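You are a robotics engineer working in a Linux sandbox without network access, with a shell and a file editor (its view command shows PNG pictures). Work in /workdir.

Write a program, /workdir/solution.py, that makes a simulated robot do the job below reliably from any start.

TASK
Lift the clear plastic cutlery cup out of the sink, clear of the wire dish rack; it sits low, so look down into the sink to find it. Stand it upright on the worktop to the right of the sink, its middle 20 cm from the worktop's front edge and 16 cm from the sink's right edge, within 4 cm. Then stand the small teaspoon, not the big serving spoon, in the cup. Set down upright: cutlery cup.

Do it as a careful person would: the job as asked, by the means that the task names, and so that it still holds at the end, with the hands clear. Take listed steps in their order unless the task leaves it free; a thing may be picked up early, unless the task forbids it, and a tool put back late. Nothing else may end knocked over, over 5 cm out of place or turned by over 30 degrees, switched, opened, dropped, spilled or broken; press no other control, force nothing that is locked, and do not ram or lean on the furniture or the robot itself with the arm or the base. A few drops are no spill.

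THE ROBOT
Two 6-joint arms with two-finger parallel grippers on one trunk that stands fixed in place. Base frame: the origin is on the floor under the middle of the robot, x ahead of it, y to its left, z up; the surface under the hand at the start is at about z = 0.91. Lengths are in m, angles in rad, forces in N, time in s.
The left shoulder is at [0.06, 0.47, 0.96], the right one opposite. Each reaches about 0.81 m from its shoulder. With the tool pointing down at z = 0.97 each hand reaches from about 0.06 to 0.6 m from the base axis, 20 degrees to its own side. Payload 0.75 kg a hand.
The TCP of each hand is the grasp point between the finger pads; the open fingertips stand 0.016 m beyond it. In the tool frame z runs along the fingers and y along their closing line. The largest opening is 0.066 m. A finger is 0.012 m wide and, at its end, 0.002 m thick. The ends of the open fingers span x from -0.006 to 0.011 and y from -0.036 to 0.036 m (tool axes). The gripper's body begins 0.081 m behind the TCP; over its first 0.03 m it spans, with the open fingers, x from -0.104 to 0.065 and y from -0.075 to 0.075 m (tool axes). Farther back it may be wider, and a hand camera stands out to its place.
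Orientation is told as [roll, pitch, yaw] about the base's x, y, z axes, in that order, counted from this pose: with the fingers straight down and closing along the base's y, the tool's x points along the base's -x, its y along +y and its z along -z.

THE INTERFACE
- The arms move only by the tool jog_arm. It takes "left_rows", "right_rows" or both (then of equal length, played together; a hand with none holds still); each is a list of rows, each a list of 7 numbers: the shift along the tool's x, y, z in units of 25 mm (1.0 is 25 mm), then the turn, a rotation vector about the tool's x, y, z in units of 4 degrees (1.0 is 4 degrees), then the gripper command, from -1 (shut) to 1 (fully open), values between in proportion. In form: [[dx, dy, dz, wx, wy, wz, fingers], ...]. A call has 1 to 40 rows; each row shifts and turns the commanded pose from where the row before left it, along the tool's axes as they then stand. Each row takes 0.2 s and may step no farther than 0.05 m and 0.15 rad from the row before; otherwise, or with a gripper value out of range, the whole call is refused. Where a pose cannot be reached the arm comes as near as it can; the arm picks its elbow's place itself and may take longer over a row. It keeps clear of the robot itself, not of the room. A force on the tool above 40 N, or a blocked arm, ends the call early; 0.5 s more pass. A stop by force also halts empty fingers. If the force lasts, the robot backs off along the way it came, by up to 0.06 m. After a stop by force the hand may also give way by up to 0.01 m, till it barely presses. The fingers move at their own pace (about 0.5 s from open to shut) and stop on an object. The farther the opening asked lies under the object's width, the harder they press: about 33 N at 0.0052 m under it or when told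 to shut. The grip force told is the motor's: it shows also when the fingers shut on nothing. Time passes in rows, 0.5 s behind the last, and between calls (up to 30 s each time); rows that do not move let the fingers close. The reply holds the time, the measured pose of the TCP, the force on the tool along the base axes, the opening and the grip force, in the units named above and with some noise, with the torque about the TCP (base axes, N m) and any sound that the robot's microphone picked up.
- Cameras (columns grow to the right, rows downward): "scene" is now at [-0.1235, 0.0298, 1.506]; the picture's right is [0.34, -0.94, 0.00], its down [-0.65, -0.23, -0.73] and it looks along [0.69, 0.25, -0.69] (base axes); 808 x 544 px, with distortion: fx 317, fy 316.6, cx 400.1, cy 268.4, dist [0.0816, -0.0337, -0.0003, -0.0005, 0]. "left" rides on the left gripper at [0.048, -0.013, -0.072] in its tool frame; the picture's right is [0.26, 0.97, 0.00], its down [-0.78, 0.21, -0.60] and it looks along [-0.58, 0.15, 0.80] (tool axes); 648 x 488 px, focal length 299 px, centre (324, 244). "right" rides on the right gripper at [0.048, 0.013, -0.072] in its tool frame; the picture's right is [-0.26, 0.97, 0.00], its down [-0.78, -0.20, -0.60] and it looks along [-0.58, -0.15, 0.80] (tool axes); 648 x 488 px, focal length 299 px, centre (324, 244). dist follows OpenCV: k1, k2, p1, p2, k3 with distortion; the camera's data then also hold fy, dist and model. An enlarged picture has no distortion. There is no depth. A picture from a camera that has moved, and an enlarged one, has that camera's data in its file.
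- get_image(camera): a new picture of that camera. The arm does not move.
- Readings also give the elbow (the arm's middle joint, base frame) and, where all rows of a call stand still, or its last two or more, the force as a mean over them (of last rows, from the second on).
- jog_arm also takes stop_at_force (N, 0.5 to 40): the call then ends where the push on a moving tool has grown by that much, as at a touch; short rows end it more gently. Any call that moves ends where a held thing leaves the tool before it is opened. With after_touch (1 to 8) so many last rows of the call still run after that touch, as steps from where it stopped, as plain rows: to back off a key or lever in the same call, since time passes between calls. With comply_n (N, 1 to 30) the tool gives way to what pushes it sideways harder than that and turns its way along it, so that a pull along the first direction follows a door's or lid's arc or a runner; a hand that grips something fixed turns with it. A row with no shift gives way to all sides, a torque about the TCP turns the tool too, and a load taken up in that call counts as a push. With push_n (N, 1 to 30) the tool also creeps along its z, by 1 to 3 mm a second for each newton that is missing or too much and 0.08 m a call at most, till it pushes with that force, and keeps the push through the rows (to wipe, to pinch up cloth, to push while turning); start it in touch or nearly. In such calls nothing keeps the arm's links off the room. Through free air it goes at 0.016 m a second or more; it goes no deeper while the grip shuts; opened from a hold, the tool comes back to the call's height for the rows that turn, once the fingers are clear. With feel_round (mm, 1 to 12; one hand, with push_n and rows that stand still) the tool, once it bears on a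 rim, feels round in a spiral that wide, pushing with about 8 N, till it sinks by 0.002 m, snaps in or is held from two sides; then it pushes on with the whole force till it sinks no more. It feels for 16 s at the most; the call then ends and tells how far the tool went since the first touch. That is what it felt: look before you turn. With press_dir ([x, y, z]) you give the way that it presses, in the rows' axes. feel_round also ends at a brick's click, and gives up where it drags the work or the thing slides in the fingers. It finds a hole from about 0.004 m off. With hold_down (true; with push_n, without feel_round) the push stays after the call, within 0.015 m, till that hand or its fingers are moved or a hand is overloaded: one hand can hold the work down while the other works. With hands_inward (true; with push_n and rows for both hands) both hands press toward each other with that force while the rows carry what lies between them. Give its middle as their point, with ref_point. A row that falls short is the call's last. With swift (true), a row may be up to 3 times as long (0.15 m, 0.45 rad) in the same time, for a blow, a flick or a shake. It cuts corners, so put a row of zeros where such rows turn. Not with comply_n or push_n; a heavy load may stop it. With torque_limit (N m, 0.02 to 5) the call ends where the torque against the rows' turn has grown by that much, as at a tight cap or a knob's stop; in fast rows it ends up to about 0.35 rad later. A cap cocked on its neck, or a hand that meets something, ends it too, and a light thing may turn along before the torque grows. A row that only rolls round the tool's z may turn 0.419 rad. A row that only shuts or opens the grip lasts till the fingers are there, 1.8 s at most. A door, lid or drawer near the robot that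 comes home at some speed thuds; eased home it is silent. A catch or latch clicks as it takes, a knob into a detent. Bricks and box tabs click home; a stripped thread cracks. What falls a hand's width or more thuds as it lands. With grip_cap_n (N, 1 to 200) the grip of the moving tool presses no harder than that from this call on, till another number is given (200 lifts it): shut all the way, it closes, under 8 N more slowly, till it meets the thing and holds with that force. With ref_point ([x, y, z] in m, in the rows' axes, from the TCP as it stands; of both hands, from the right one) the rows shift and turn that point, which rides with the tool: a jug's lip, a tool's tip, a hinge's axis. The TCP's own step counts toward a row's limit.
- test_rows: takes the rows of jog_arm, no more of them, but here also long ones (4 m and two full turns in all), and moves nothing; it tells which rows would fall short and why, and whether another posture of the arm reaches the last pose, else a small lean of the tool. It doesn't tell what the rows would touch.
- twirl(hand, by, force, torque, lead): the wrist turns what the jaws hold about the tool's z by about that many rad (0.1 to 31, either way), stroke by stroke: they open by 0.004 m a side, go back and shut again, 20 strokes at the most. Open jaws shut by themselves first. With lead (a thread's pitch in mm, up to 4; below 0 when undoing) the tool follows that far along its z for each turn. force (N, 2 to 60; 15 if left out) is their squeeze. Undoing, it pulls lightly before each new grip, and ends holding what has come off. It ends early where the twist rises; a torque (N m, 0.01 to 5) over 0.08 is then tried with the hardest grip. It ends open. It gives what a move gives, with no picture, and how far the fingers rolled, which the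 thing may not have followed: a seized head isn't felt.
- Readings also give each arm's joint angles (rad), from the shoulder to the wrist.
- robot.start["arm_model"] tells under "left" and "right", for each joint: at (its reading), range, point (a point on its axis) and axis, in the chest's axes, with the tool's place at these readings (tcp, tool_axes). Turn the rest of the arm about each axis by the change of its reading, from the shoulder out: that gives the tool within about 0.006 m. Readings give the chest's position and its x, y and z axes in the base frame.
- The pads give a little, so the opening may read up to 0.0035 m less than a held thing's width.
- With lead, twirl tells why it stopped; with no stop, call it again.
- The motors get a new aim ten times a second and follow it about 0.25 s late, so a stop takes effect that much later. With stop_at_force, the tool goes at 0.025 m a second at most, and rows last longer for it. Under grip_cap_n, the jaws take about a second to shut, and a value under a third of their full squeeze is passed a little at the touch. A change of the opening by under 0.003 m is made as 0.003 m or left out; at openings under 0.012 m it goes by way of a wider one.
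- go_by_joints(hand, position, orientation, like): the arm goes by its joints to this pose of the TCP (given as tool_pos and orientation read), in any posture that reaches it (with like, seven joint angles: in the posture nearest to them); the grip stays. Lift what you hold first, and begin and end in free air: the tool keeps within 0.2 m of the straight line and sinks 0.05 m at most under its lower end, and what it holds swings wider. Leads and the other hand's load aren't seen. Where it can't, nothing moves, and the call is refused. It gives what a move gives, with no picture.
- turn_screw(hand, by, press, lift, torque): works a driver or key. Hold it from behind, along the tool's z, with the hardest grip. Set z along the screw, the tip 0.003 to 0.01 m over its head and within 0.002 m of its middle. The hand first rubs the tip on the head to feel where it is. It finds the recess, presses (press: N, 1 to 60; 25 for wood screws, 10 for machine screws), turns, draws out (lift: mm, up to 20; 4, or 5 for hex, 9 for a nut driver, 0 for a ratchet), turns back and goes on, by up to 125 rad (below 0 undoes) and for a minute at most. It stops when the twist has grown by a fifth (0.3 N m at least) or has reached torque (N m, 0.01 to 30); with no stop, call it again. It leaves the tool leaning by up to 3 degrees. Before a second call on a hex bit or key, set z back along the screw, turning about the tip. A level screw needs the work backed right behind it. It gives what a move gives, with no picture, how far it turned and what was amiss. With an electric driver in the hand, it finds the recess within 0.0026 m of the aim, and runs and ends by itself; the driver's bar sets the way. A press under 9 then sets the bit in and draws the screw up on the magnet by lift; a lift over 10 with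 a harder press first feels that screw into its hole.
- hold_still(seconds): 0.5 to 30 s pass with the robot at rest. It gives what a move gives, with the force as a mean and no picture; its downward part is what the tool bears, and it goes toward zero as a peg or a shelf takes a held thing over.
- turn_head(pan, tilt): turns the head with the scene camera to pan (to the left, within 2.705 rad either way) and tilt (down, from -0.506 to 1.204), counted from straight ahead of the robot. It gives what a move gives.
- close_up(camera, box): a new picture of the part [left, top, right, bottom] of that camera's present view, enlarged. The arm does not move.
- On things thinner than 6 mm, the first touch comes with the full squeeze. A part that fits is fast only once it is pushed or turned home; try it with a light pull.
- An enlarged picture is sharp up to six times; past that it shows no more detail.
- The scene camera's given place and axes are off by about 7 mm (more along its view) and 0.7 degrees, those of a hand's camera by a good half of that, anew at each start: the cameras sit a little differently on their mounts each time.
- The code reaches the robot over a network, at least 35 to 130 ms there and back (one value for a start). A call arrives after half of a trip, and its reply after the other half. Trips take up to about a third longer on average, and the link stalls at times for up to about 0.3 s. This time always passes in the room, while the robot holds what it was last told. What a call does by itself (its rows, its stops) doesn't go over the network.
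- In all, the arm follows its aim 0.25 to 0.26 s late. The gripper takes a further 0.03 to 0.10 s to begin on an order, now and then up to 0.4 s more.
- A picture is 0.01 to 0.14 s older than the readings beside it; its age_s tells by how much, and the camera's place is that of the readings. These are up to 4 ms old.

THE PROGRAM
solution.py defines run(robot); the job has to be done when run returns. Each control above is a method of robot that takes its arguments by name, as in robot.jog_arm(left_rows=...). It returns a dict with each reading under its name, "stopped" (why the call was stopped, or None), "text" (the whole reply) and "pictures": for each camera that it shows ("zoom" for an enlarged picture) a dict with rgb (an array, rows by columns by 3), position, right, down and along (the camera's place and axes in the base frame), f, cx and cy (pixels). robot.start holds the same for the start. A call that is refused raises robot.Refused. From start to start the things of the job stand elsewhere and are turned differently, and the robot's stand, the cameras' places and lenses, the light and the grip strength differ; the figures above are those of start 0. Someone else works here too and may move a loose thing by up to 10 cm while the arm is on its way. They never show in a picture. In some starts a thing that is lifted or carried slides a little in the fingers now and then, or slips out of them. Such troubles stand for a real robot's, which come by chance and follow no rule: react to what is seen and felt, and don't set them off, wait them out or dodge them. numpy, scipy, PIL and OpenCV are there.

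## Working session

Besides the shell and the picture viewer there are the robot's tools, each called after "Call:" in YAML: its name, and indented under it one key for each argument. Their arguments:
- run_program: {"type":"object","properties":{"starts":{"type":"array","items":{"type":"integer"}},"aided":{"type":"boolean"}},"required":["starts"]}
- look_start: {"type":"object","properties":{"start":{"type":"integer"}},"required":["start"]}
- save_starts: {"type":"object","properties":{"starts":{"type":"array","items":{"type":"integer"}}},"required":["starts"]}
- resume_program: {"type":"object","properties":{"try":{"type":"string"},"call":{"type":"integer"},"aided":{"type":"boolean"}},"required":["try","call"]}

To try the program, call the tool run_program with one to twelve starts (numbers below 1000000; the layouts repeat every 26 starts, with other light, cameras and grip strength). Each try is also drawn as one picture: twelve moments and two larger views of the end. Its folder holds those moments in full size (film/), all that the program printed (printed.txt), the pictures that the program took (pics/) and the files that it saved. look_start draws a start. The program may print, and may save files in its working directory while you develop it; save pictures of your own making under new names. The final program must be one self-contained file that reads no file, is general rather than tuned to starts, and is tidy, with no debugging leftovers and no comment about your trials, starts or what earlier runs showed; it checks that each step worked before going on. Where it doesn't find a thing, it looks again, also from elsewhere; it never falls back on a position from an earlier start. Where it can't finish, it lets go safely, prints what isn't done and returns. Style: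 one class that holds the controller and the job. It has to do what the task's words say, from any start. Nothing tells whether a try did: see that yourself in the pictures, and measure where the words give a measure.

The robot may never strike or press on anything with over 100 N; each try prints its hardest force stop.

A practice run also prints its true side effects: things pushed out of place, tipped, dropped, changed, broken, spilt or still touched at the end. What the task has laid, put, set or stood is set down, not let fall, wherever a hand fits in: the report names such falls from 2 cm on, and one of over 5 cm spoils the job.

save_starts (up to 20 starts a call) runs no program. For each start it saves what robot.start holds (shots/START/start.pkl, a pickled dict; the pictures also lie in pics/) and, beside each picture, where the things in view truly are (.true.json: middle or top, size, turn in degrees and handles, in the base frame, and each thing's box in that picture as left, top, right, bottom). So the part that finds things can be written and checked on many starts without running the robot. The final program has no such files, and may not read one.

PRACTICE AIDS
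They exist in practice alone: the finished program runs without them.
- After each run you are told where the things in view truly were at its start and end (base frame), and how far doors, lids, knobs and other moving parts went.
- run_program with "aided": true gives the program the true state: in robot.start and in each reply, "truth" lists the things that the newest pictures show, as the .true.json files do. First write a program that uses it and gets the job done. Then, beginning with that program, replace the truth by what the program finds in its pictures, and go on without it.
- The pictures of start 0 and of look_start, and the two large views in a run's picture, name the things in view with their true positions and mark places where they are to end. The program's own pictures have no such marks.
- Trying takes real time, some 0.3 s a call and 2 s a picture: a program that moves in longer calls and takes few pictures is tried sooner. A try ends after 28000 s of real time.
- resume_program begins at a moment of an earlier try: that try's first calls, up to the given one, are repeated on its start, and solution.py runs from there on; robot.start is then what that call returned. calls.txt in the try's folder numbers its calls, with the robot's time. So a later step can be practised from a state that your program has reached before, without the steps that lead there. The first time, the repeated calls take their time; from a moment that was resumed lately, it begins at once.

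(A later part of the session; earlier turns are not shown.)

```bash
cd /workdir && ls -la && cat src/10_geometry.py
```

```text
total 157392
drwxr-xr-x  8 agent agent      4096 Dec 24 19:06 .
drwxr-xr-x 22 root  root       4096 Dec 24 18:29 ..
-rw-r--r--  1 agent agent 161062341 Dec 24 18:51 ba.pkl
-rw-r--r--  1 agent agent      4699 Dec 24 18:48 ba.py
-rw-r--r--  1 agent agent      1784 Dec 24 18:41 base.py
-rw-r--r--  1 agent agent       785 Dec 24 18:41 e1.py
-rw-r--r--  1 agent agent      1475 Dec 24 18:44 e2.py
-rw-r--r--  1 agent agent      1303 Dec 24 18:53 e3.py
-rw-r--r--  1 agent agent      1991 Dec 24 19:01 e4.py
-rw-r--r--  1 agent agent      2639 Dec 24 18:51 fitk.py
-rw-r--r--  1 agent agent      1146 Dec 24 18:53 kin.py
-rw-r--r--  1 agent agent       834 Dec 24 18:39 mont.py
drwxr-xr-x  2 agent agent      4096 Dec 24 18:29 pics
drwxr-xr-x 10 agent agent      4096 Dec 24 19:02 runs
drwxr-xr-x 28 agent agent      4096 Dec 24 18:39 shots
-rw-r--r--  1 agent agent      9408 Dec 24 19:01 solution.py
drwxr-xr-x  2 agent agent      4096 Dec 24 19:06 src
drwxr-xr-x  3 agent agent      4096 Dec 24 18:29 start0
-rw-r--r--  1 agent agent      1586 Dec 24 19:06 t1.py
-rw-r--r--  1 agent agent       598 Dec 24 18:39 tab.py
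-rw-r--r--  1 agent agent      1408 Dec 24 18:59 tips.py
drwxr-xr-x  2 agent agent      4096 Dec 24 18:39 v
-rw-r--r--  1 agent agent      1154 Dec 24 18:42 vis.py
import itertools
from types import SimpleNamespace as Record

import cv2
import numpy as np
from scipy import ndimage
from scipy.optimize import least_squares
from scipy.spatial.transform import Rotation

HANDS = ("left", "right")
X, Y, Z = np.eye(3)
TOOL_DOWN = np.diag([-1.0, 1.0, -1.0])
JOINTS = [0, 1, 3, 4, 5, 6]
TOP = 0.91
SAG = np.radians([0.0, 1.2, 0.35, 0.0, 0.0, 0.0])
FRICTION = np.radians([0.17, 0.95, 0.38, 0.15, 0.28, 0.18])
OPEN, SHUT = 0.066, 0.0
TIP_CORNERS = np.array([[x, y, 0.016] for y in (-0.033, 0.033) for x in (0.0085, -0.001)])


# ---------------------------------------------------------------- geometry

def norm(v):
    return np.linalg.norm(v, axis=-1)


def unit(v):
    return v / np.maximum(norm(v), 1e-12)[..., None]


def apply(R, v):
    return np.einsum("...ij,...j->...i", R, v)


def transposed(R):
    return np.swapaxes(R, -1, -2)


def turn(axis, angle):
    """Rotation matrices about a unit axis, for any array of angles."""
    K = np.cross(np.eye(3), axis)
    angle = np.asarray(angle, float)[..., None, None]
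    return np.eye(3) + np.sin(angle) * K + (1 - np.cos(angle)) * (K @ K)


def from_rotvec(v):
    return Rotation.from_rotvec(v).as_matrix()


def to_rotvec(R):
    return Rotation.from_matrix(R).as_rotvec()


def heading(v):
    return np.arctan2(v[..., 1], v[..., 0])


def wrapped(angle):
    return (angle + np.pi) % (2 * np.pi) - np.pi


def leaning(azimuth, tilt):
    """Tool axes with the fingers tilted from straight down toward an azimuth."""
    return turn(Z, azimuth) @ turn(Y, -np.asarray(tilt)) @ TOOL_DOWN


def between(start, end, count):
    """Evenly spaced poses from one pose to another, without the first."""
    t = np.arange(1, count + 1)[:, None] / count
    return start[0] + t * (end[0] - start[0]), start[1] @ from_rotvec(t * to_rotvec(start[1].T @ end[1]))


# -------------------------------------------------------------- kinematics

def read_arm(model, chest):
    """Link lengths, joint senses and ranges of one arm."""
    points, at = np.array(model["point"]) + chest, model["at"]
    upper = points[3] - points[1]
    lean = np.arctan2(np.cross(Z, upper) @ model["axis"][1], upper[2])
    return Record(shoulder=points[1], sense=np.sign(model["axis"][0][2]), upper=norm(upper),
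                  crank=lean - at[1], fore=norm(points[5] - points[3]),
                  hand=norm(np.array(model["tcp"]) + chest - points[5]), range=np.array(model["range"])[JOINTS])


def forward(arm, q):
    """TCP, tool axes and elbow at joint angles q."""
    q = np.moveaxis(np.asarray(q), -1, 0)
    waist = turn(Z, arm.sense * q[0])
    fore = waist @ turn(Y, q[1] + q[2])
    R = fore @ turn(Z, arm.sense * q[3]) @ turn(Y, q[4]) @ turn(Z, arm.sense * q[5])
    elbow = arm.shoulder + arm.upper * (waist @ turn(Y, q[1] + arm.crank))[..., 2]
    return elbow + arm.fore * fore[..., 2] + arm.hand * R[..., 2], R, elbow


def inverse(arm, p, R):
    """Joint angles for a pose, elbow up and wrist bent down; NaN out of reach."""
    w = p - arm.hand * R[..., 2] - arm.shoulder
    d = norm(w)
    with np.errstate(invalid="ignore"):
        lift = np.arccos((arm.upper ** 2 + d ** 2 - arm.fore ** 2) / (2 * arm.upper * d))
        drop = np.arccos((arm.fore ** 2 + d ** 2 - arm.upper ** 2) / (2 * arm.fore * d))
    slope = np.arccos(w[..., 2] / d)
    shoulder = slope - lift - arm.crank
    W = transposed(turn(Z, heading(w)) @ turn(Y, slope + drop)) @ R
    roll = wrapped(2 * heading(W[..., 2])) / 2
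    V = turn(Z, -roll) @ W
    return np.stack([arm.sense * heading(w), shoulder, slope + drop - shoulder, arm.sense * roll,
                     np.arctan2(V[..., 0, 2], V[..., 2, 2]),
                     arm.sense * np.arctan2(V[..., 1, 0], V[..., 1, 1])], -1)


def nearest_wrist(q, like):
    """Of the two wrist postures that give the same pose, the one nearer to `like`."""
    other = q.copy()
    other[..., [3, 5]] = wrapped(q[..., [3, 5]] + np.pi)
    other[..., 4] *= -1
    return np.where((norm(other - like) < norm(q - like))[..., None], other, q)
```

```bash
cd /workdir && cat src/20_camera.py && cat src/50_control.py && cat e4.py && cat t1.py
```

```text
# ----------------------------------------------------------------- cameras

def make_view(picture, camera, q):
    """A picture with its camera as read (read_*) and as calibrated (pos, R)."""
    axes = from_rotvec(to_rotvec(np.array([picture["right"], picture["down"], picture["along"]]).T))
    position = np.array(picture["position"], float)
    return Record(camera=camera, q=q, rgb=np.asarray(picture["rgb"]), dist=picture.get("dist"),
                  f=np.array([picture["f"], picture.get("fy") or picture["f"]]),
                  centre=np.array([picture["cx"], picture["cy"]]) - 0.5,
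                  read_pos=position, read_R=axes, pos=position, R=axes)


def project(view, points):
    """Pixels of base-frame points."""
    local = (points - view.pos) @ view.R
    n = local[..., :2] / np.maximum(local[..., 2:], 1e-4)
    if view.dist is not None:
        r2 = np.minimum((n ** 2).sum(-1, keepdims=True), 2.6)
        n = n * (1 + r2 * (view.dist[0] + r2 * (view.dist[1] + r2 * view.dist[4])))
    return n * view.f + view.centre


def in_picture(view, pixels, border=1):
    return ((pixels >= border) & (pixels <= np.array(view.rgb.shape[1::-1]) - 1 - border)).all(-1)


def sample(image, pixels):
    """Bilinear image values at an array of pixels."""
    flat = np.clip(pixels, -1e4, 1e4).reshape(-1, 2).astype(np.float32)
    padded = np.pad(flat, ((0, -len(flat) % 1024), (0, 0))).reshape(-1, 1024, 2)
    values = cv2.remap(image, padded, None, cv2.INTER_LINEAR, borderMode=cv2.BORDER_REPLICATE)
    return values.reshape(-1, *image.shape[2:])[:len(flat)].reshape(pixels.shape[:-1] + image.shape[2:])


def plane_grid(origin, axes, low, high, step):
    """Points of a rectangle that spans low..high along the first two axes."""
    a, b = np.meshgrid(np.arange(low[0], high[0], step), np.arange(low[1], high[1], step), indexing="ij")
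    return origin + a[..., None] * axes[:, 0] + b[..., None] * axes[:, 1]


def rectify(view, grid):
    """The picture as seen on a grid of points, and which of them it covers."""
    pixels = project(view, grid)
    return sample(view.rgb, pixels).astype(np.float32), in_picture(view, pixels)


def on_plane(pos, rays, height):
    return pos + rays * ((height - pos[..., 2:]) / rays[..., 2:])


def blur(image, sigma):
    return cv2.GaussianBlur(image, (0, 0), sigma)


def masked_blur(image, mask, sigma):
    weight = mask.astype(np.float32).reshape(mask.shape + (1,) * (image.ndim - 2))
    return blur(image * weight, sigma) / (blur(weight, sigma).reshape(weight.shape) + 1e-6)


# ------------------------------------------------------------- the worktop

def find_sink_corner(view):
    """Frame at the sink's front right corner: bright worktop outside, dark basin inside."""
    step, length, band = 0.005, 56, 8
    kernel = np.zeros((length + band, length + band), np.float32)
    kernel[:band, band:] = kernel[band:, :band] = 1
    kernel[band:2 * band, band:] = kernel[band:, band:2 * band] = -1
    best = None
    for yaw in np.radians(np.arange(-15, 16, 2.5)):
        grid = plane_grid(TOP * Z, turn(Z, yaw), (0.15, -0.6), (1.0, 1.0), step)
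        colour, seen = rectify(view, grid)
        score = cv2.matchTemplate(colour.mean(-1), kernel, cv2.TM_CCOEFF_NORMED, mask=np.abs(kernel))
        contrast = cv2.matchTemplate(colour.mean(-1), kernel, cv2.TM_CCORR) / (kernel > 0).sum()
        score = np.where((contrast > 25) & seen[band:1 - length, band:1 - length], np.nan_to_num(score), 0)
        i, j = np.unravel_index(score.argmax(), score.shape)
        if best is None or score[i, j] > best.score:
            best = Record(score=score[i, j], origin=grid[i + band, j + band], axes=turn(Z, yaw))
    return best if best.score > 0.6 else None


def trace_edge(view, origin, bright, along, span, reach):
    """Points on a straight border whose bright side lies toward `bright`."""
    grid = plane_grid(origin, np.array([along, bright]).T, (span[0], reach[0]), (span[1], reach[1]), 0.001)
    colour, seen = rectify(view, grid)
    grey = cv2.GaussianBlur(colour.mean(-1), (0, 0), sigmaX=1.0, sigmaY=3.0)
    inside = ndimage.minimum_filter1d(grey, 24, axis=1)
    rise = np.zeros_like(grey)
    rise[:, 2:-15] = np.minimum(grey[:, 4:-13], inside[:, 17:]) - grey[:, :-17]
    rise *= ndimage.minimum_filter1d(seen, 30, axis=1)
    rows = np.arange(0, len(grid), 4)
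    rows = rows[rise[rows].max(1) > 20]
    return grid[rows, rise[rows].argmax(1)]


def fit_line(points, along):
    """A point on the line that most of the points share, and its direction; None if none is."""
    if len(points) < 12:
        return None
    pairs = np.random.default_rng(0).integers(len(points), size=(300, 2))
    ways = unit(points[pairs[:, 0]] - points[pairs[:, 1]])
    close = norm(np.cross(points - points[pairs[:, :1]], ways[:, None])) < 0.002
    close &= (np.abs(ways @ along) > 0.99)[:, None]
    chosen = points[close[close.sum(1).argmax()]]
    if len(chosen) < 12:
        return None
    way = np.linalg.svd(chosen - chosen.mean(0))[2][0]
    return chosen.mean(0), way * np.sign(way @ along)


# -------------------------------------------------------- self-calibration

def speckles(view, grid, allowed):
    """Features of the worktop's pattern: their camera rays, rough places and descriptors."""
    colour, seen = rectify(view, grid)
    grey = colour.mean(-1)
    offsets = grid - view.pos
    fineness = norm(offsets) ** 1.5 / np.sqrt(view.pos[2] - TOP) / view.f[0]
    usable = seen & allowed & (fineness < 0.002)
    if usable.sum() < 3000:
        return None
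    usable &= ndimage.minimum_filter(blur(grey, 2.0) > 0.55 * np.percentile(grey[usable], 80), 11)
    detail = masked_blur(grey, usable, 0.7) - masked_blur(grey, usable, 6.0)
    detail /= np.sqrt(masked_blur(detail ** 2, usable, 25.0)) + 0.7
    image = np.clip(128 + 32 * detail * usable, 0, 255).astype(np.uint8)
    sift = cv2.SIFT_create(2500)
    places = {(round(k.pt[0], 1), round(k.pt[1], 1)) for k in sift.detect(image, usable.astype(np.uint8))
              if k.size < 9}
    if len(places) < 20:
        return None
    keys, words = sift.compute(image, [cv2.KeyPoint(u, v, 5.0, 0) for u, v in sorted(places)])
    cells = np.array([k.pt for k in keys])
    points = grid[0, 0] + cells[:, 1:] * (grid[1, 0] - grid[0, 0]) + cells[:, :1] * (grid[0, 1] - grid[0, 0])
    return Record(rays=unit((points - view.pos) @ view.R), words=unit(words - words.mean(0)))


def match_speckles(a, b):
    """Rays of two views that meet the same specks of the worktop."""
    places = [on_plane(v.pos, v.specks.rays @ v.R.T, TOP)[:, :2].astype(np.float32) for v in (a, b)]
    alike = a.specks.words @ b.specks.words.T
    for axis in (0, 1):
        alike[np.abs(places[0][:, axis, None] - places[1][:, axis]) > 0.07] = -1
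    j = alike.argmax(1)
    i = np.flatnonzero((alike.argmax(0)[j] == np.arange(len(j))) & (alike.max(1) > 0.62))
    if len(i) < 15:
        return None
    _, agree = cv2.findHomography(places[0][i], places[1][j[i]], cv2.RANSAC, 0.001, maxIters=4000)
    if agree is None or agree.sum() < 15:
        return None
    i = i[agree[:, 0] > 0]
    i = i[np.linspace(0, len(i) - 1, min(len(i), 40)).astype(int)]
    return a.specks.rays[i], b.specks.rays[j[i]]


def fingertip_corners(view):
    """Pixels of the four corners of the open fingertips, in the order of TIP_CORNERS."""
    grey = cv2.cvtColor(view.rgb, cv2.COLOR_RGB2GRAY)
    mirrored = view.camera == "left"
    grey = grey[:, ::-1] if mirrored else grey
    corners = []
    for (u0, u1, v0, v1), ways in (((150, 290, 160, 270), (-77, -10)), ((380, 520, 115, 225), (-132, 165))):
        patch = cv2.resize(grey[v0:v1, u0:u1], None, fx=3, fy=3, interpolation=cv2.INTER_CUBIC)
        dark = cv2.threshold(patch, 0, 1, cv2.THRESH_BINARY_INV | cv2.THRESH_OTSU)[1]
        labels, _ = ndimage.label(dark)
        v, u = np.nonzero(labels == np.bincount(labels[dark > 0], minlength=1).argmax())
        for way in np.radians(ways):
            out = u * np.cos(way) + v * np.sin(way)
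            tip = out > out.max() - 1
            corners.append([(u[tip].mean() - 1) / 3 + u0, (v[tip].mean() - 1) / 3 + v0])
    corners = np.array(corners)
    if mirrored:
        corners = corners[[2, 3, 0, 1]] * [-1, 1] + [grey.shape[1] - 1, 0]
    return corners


def mount_shift(view, p, R):
    """How far the hand camera sits off its told place, from the fingertips; None if unclear."""
    seen, tips = fingertip_corners(view), p + TIP_CORNERS @ R.T
    fit = least_squares(lambda shift: (project(view, tips - R @ shift) - seen).ravel(), np.zeros(3))
    return fit.x if np.abs(fit.fun).max() < 2.0 and norm(fit.x) < 0.016 else None


class CutleryJob:
    """Controller for the two arms, and the job."""

    def __init__(self, robot):
        self.robot = robot
        self.state = robot.start
        chest = np.array(robot.start["chest position"])
        self.arm = {h: read_arm(robot.start["arm_model"][h], chest) for h in HANDS}
        self.side = {h: np.zeros(6) for h in HANDS}
        self.opening = {h: OPEN for h in HANDS}
        self.offset = {h: np.zeros(6) for h in HANDS}

    # ------------------------------------------------------------- motion

    def joints(self, hand):
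        """True joint angles: the readings plus the calibrated offsets."""
        return np.array(self.state[hand + "_joint angles"])[JOINTS] + self.offset[hand]

    def pose(self, hand):
        return forward(self.arm[hand], self.joints(hand))[:2]

    def rows_for(self, hand, path):
        """Rows that take the joints along a path, leading each joint by its friction."""
        side, aim = self.side[hand], self.joints(hand)
        commands = [aim + side * FRICTION]
        for q in path:
            moving = ((q - aim) * side > 0) | (np.abs(q - aim) > 0.002)
            side, aim = np.where(moving, np.sign(q - aim), side), np.where(moving, q, aim)
            commands.append(aim + side * FRICTION)
        self.side[hand] = side
        poses = list(zip(*forward(self.arm[hand], np.array(commands) - SAG - self.offset[hand])[:2]))
        rows, last = [], poses[0]
        for pose in poses[1:]:
            count = int(max(norm(pose[0] - last[0]) / 0.048, norm(to_rotvec(last[1].T @ pose[1])) / 0.145)) + 1
            for p, R in zip(*between(last, pose, count)):
                shift, swing = last[1].T @ (p - last[0]), to_rotvec(last[1].T @ R)
                rows.append([*(shift / 0.025).tolist(), *(swing / np.radians(4)).tolist(), self.grip_value(hand)])
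                last = p, R
        return rows

    def grip_value(self, hand):
        return float(2 * self.opening[hand] / OPEN - 1)

    def follow(self, hand, path):
        """Play a joint path; False if the robot ended it early."""
        rows = self.rows_for(hand, path)
        for first in range(0, len(rows), 40):
            self.state = self.robot.jog_arm(**{hand + "_rows": rows[first:first + 40]})
            if self.state["stopped"]:
                return False
        return True

    def line_path(self, hand, start, p, R, step):
        """Joint path from the joint angles `start` along a straight line to a pose."""
        arm = self.arm[hand]
        here = forward(arm, start)[:2]
        count = int(max(norm(p - here[0]), 0.25 * norm(to_rotvec(here[1].T @ R))) / step) + 1
        path = [start]
        for q in inverse(arm, *between(here, (p, R), count)):
            path.append(nearest_wrist(q, path[-1]))
        return np.array(path[1:])

    def move(self, hand, p, R, step=0.025, within=None):
        """Straight move, trimmed afterwards until the TCP is `within` that distance."""
        for _ in range(5 if within else 1):
            path = self.line_path(hand, self.joints(hand), p, R, step)
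            if np.isnan(path).any() or not self.follow(hand, path):
                return False
            if within and norm(self.pose(hand)[0] - p) < within:
                break
        return True

    def grip(self, hand, opening):
        self.opening[hand] = opening
        self.state = self.robot.jog_arm(**{hand + "_rows": [[0.0] * 6 + [self.grip_value(hand)]] * 2})
        return self.state[hand + "_opening"]

import pickle
def truth(r,name):
    for t in r.get('truth',[]):
        if t['name']==name and 'centre' in t: return t
def run(robot):
    np.set_printoptions(suppress=True,linewidth=200)
    j=CutleryJob(robot); d=np.radians; log=[]
    st=np.array(truth(robot.start,'cutlery cup')['centre'])-[0.468,0.162,0.709]
    def mv(h,p,R,**k):
        t=j.state['time_s'];p=np.array(p);ok=j.move(h,p,R,**k);pm,Rm=j.pose(h)
        print(h,p.round(3),ok,j.state['stopped'],((pm-p)*1e3).round(1),np.degrees(to_rotvec(Rm@R.T)).round(1),round(j.state['time_s']-t,1),round(norm(np.array(j.state[h+'_ft_force']))))
    def pic(c,box=None):
        r=robot.close_up(camera=c,box=box) if box else robot.get_image(camera=c)
        log.append((c,list(r['pictures'].values())[0],dict(j.state,pictures=None,truth=r.get('truth'))))
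    mv('left',[0.3,0.47,1.16],leaning(0,0),step=0.04);mv('right',[0.3,-0.47,1.16],leaning(0,0),step=0.04)
    robot.turn_head(pan=0.0,tilt=0.8)
    pic('scene'); c=log[-1][1]
    for P in ([0.45,-0.17,0.91],):
        v=np.array(P)+st-c['position'];u=c['f']*(v@c['right'])/(v@c['along'])+c['cx'];w=c['f']*(v@c['down'])/(v@c['along'])+c['cy']
        pic('scene',[int(u-150),int(w-101),int(u+150),int(w+101)])
    for h,sg,poses in (('left',-1,[([0.33,0.12,1.08],-65,10),([0.36,0.10,1.03],-90,30),([0.33,0.22,1.05],-130,10),([0.38,0.14,1.10],-20,-5),([0.43,0.2,0.98],-10,-22)]),
                       ('right',1,[([0.36,-0.3,1.12],20,-15),([0.38,-0.2,1.06],80,10),([0.38,-0.28,1.08],-40,0),([0.37,-0.18,1.09],40,40),([0.40,-0.25,1.12],10,-20)])):
        for p,az,t in poses:
            p=np.array(p)+st*[0.7,0.7,0]
            mv(h,p,leaning(d(az),d(t)),step=0.035); j.state=robot.hold_still(seconds=0.5); pic(h)
        mv(h,p+[0.003,-0.002,0.004],leaning(d(az),d(t)),within=0.001)
        mv(h,p+[0.003,-0.002,0.1],leaning(d(az),d(t)))
        mv(h,[0.3,-sg*0.47,1.16],leaning(0,0),step=0.04)
    pickle.dump((dict(robot.start,pictures=None),st,log),open('log.pkl','wb'))
exec(open('src/10_geometry.py').read());exec(open('src/20_camera.py').read())
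import pickle,time
np.set_printoptions(suppress=True,linewidth=200,precision=4)
for s in (4,6,10):
    S,st,log=pickle.load(open(f'runs/006_start{s}/log.pkl','rb'))
    V=[make_view(p,c,np.array(r[c+'_joint angles'])[JOINTS] if c!='scene' else None) for c,p,r in log]
    t=time.time();c=find_sink_corner(V[0]);print(s,c.score,c.origin-st,np.degrees(heading(c.axes[:,0])),time.time()-t)
    u,v=c.axes[:,0],c.axes[:,1]
    for k in range(len(V)):
        out=[]
        for l in (fit_line(trace_edge(V[k],c.origin,-v,u,(0.04,0.34),(-0.04,0.05)),u),fit_line(trace_edge(V[k],c.origin,-u,v,(0.04,0.34),(-0.04,0.05)),v),fit_line(trace_edge(V[k],c.origin,u,v,(-0.5,0.1),(-0.2,-0.03)),v)):
            out.append(None if l is None else ((l[0]-st)[:2].round(3),np.degrees(heading(l[1])).round(1)))
        print(k,V[k].camera,out)
    grid=plane_grid(c.origin,c.axes,(-0.12,-0.55),(0.35,0.4),0.001);loc=(grid-c.origin)@c.axes;allowed=(loc[...,0]<-0.01)|(loc[...,1]<-0.01)
    t=time.time()
    for w in V[1:]: w.specks=speckles(w,grid,allowed)
    print([None if w.specks is None else len(w.specks.rays) for w in V[1:]],time.time()-t)
    for i in range(1,len(V)):
        print(V[i].camera,[0 if V[i].specks is None or V[j].specks is None or (m:=match_speckles(V[i],V[j])) is None else len(m[0]) for j in range(1,i)],end=' ')
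        if V[i].camera!='scene':
            a=read_arm(S['arm_model'][V[i].camera],np.array(S['chest position']));print(mount_shift(V[i],*forward(a,V[i].q)[:2]))
    print(time.time()-t)
```

View /workdir/start0/pics/000_scene.png

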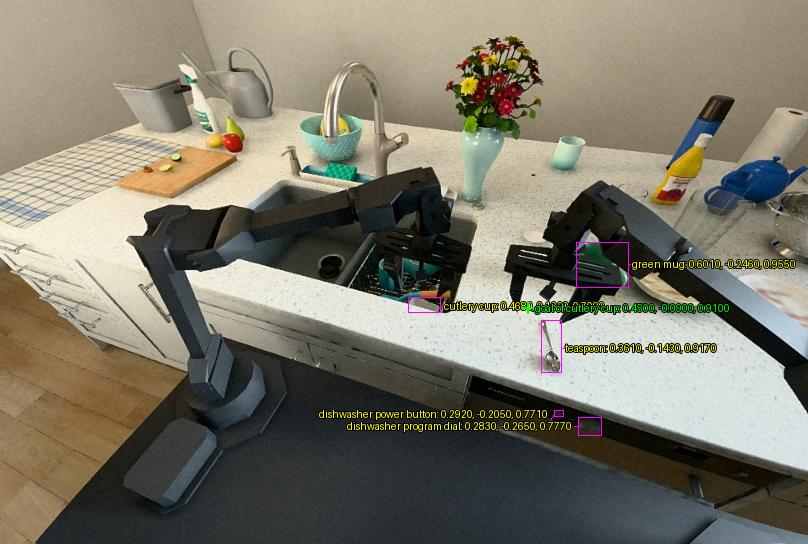

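```bash
cd /workdir && ls runs runs/006_start4 runs/006_start4/pics && cat mont.py vis.py && cat shots/0/pics/000_scene.true.json | head -c 5000
```

```text
runs:
003_start0
004_start0
004_start13
005_start0
005_start7
006_start10
006_start4
006_start6

runs/006_start4:
calls.txt
film
film.png
log.pkl
pics
printed.txt
solution.py

runs/006_start4/pics:
000_left.json
000_left.png
000_right.json
000_right.png
000_scene.json
000_scene.png
005_scene.json
005_scene.png
006_zoom.json
006_zoom.png
009_left.json
009_left.png
013_left.json
013_left.png
016_left.json
016_left.png
020_left.json
020_left.png
023_left.json
023_left.png
031_right.json
031_right.png
034_right.json
034_right.png
038_right.json
038_right.png
042_right.json
042_right.png
045_right.json
045_right.png
import sys,cv2,numpy as np
def mont(files,out,cols=3,scale=1.0,labels=None):
    ims=[]
    for i,f in enumerate(files):
        im=cv2.imread(f) if isinstance(f,str) else f.copy()
        if scale!=1: im=cv2.resize(im,None,fx=scale,fy=scale,interpolation=cv2.INTER_AREA if scale<1 else cv2.INTER_CUBIC)
        l=labels[i] if labels else (f[-28:] if isinstance(f,str) else str(i))
        cv2.putText(im,l,(4,16),0,0.5,(0,0,255),2)
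        ims.append(im)
    h=max(i.shape[0] for i in ims); w=max(i.shape[1] for i in ims)
    rows=(len(ims)+cols-1)//cols
    M=np.zeros((rows*h,cols*w,3),np.uint8)
    for i,im in enumerate(ims):
        M[(i//cols)*h:(i//cols)*h+im.shape[0],(i%cols)*w:(i%cols)*w+im.shape[1]]=im
    cv2.imwrite(out,M)
if __name__=='__main__':
    mont(sys.argv[4:],sys.argv[1],int(sys.argv[2]),float(sys.argv[3]))
import numpy as np, cv2, pickle
def proj(c,P):
    P=np.asarray(P,float)-c['position']
    x=P@c['right'];y=P@c['down'];z=P@c['along']
    z=np.maximum(z,1e-6);x=x/z;y=y/z
    if c.get('dist') is not None:
        k1,k2,p1,p2,k3=c['dist'];r2=np.minimum(x*x+y*y,2.6);g=1+r2*(k1+r2*(k2+r2*k3))
        x,y=x*g+2*p1*x*y+p2*(r2+2*x*x),y*g+p1*(r2+2*y*y)+2*p2*x*y
    return np.stack([c['f']*x+c['cx'],c.get('fy',c['f'])*y+c['cy']],-1)
def ortho(c,z,x0,x1,y0,y1,res=0.001):
    xs=np.arange(x1,x0,-res);ys=np.arange(y1,y0,-res)
    X,Y=np.meshgrid(xs,ys,indexing='ij')
    uv=proj(c,np.stack([X,Y,np.full_like(X,z)],-1)).astype(np.float32)
    return cv2.remap(c['rgb'],uv[...,0],uv[...,1],cv2.INTER_LINEAR)
def grid(im,x0,x1,y0,y1,res,st=0.1):
    im=np.ascontiguousarray(im[...,::-1])
    for x in np.arange(np.ceil(x0/st)*st,x1,st):
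        r=int(round((x1-x)/res));cv2.line(im,(0,r),(im.shape[1],r),(0,0,255),1);cv2.putText(im,'%.2f'%x,(2,r-2),0,0.45,(0,0,255))
    for y in np.arange(np.ceil(y0/st)*st,y1,st):
        r=int(round((y1-y)/res));cv2.line(im,(r,0),(r,im.shape[0]),(0,0,255),1);cv2.putText(im,'%.2f'%y,(r+2,12),0,0.45,(0,0,255))
    return im
{"time_s": 0.0, "things": [{"name": "cutlery cup", "centre": [0.468, 0.162, 0.709], "size": [0.115, 0.097, 0.108], "yaw": -95.0, "tilt": 0, "foot_top_z": [0.655, 0.764], "box": [408, 297, 440, 312]}, {"name": "teaspoon", "centre": [0.361, -0.143, 0.917], "size": [0.14, 0.029, 0.014], "yaw": -171.0, "tilt": 0, "foot_top_z": [0.91, 0.924], "handles": [[0.38, -0.14, 0.917]], "box": [541, 320, 561, 372]}, {"name": "dishwasher power button", "centre": [0.292, -0.205, 0.771], "handles": [[0.29, -0.205, 0.771]], "moves": "slides", "axis": [1.0, 0.0, 0.0], "now": -0.0, "shut_open": [0.0, 0.002], "box": [554, 410, 563, 416]}, {"name": "dishwasher program dial", "centre": [0.283, -0.265, 0.777], "handles": [[0.28, -0.265, 0.777]], "moves": "turns", "axis": [1.0, 0.0, 0.0], "pivot": [0.294, -0.265, 0.777], "now": 0.0, "shut_open": [0.0, 240.0], "box": [578, 417, 601, 435]}, {"name": "green mug", "centre": [0.601, -0.246, 0.955], "size": [0.124, 0.085, 0.09], "yaw": -120.0, "tilt": 0, "foot_top_z": [0.91, 1.0], "box": [576, 242, 628, 287]}]}
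```

```bash
cd /workdir && python3 mont.py v/a.png 3 0.75 runs/006_start4/pics/005_scene.png runs/006_start4/pics/006_zoom.png runs/006_start4/pics/009_left.png runs/006_start4/pics/013_left.png runs/006_start4/pics/016_left.png runs/006_start4/pics/020_left.png runs/006_start4/pics/023_left.png runs/006_start4/pics/031_right.png runs/006_start4/pics/034_right.png runs/006_start4/pics/038_right.png runs/006_start4/pics/042_right.png runs/006_start4/pics/045_right.png; cat runs/006_start4/printed.txt
```

```text
left [0.3  0.47 1.16] True None [-2.  -3.1  0.1] [ 0.3 -0.5  0. ] 2.2 14
right [ 0.3  -0.47  1.16] True None [-0.6 -1.  -0.2] [-0.5  0.3  0. ] 2.4 15
left [0.33 0.12 1.08] True None [ 4.7  0.8 -2.4] [0.  0.3 0.1] 4.1 16
left [0.36 0.1  1.03] True None [-1.6  2.4  1.5] [ 0.5 -0.2  0.2] 1.6 6
left [0.33 0.22 1.05] True None [ 1.2 -2.   1.2] [-0.2 -0.1  0.3] 1.9 17
left [0.38 0.14 1.1 ] True None [-1.3  1.2 -0.9] [-0.   0.1 -0.4] 3.4 26
left [0.43 0.2  0.98] True None [ 0.8 -0.5  1.3] [-0.1 -0.5 -0. ] 1.6 7
left [0.433 0.198 0.984] True None [0.1 0.  0.3] [-0.   0.1  0.2] 1.5 25
left [0.433 0.198 1.08 ] False None [  0.1   0.  -95.7] [-0.   0.1  0.2] 0.0 25
left [0.3  0.47 1.16] True None [-1.7  0.3  0.6] [-0.1 -0.3 -0.3] 2.4 7
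right [ 0.36 -0.3   1.12] True None [-1.9  1.6  0. ] [-0.1  0.2 -0.1] 1.7 22
right [ 0.38 -0.2   1.06] True None [ 1.1 -1.8 -0.9] [ 0.2  0.  -0.1] 2.5 9
right [ 0.38 -0.28  1.08] True None [-1.  -0.   2.5] [-0.1 -0.1  0.6] 3.8 11
right [ 0.37 -0.18  1.09] True None [-0.7  0.3  1.4] [-0.  -0.1 -0.5] 3.0 17
right [ 0.4  -0.25  1.12] True None [ 0.5  2.4 -5.6] [ 1.1 -2.2  1.1] 2.7 31
right [ 0.403 -0.252  1.124] True None [ -1.6   1.7 -10.5] [ 0.7 -1.8  0.2] 4.0 18
right [ 0.403 -0.252  1.22 ] False None [  -1.6    1.7 -106.5] [ 0.7 -1.8  0.2] 0.0 18
right [ 0.3  -0.47  1.16] True None [-6.1  0.8  4.9] [ 0.1 -0.9  0.3] 1.9 16
```

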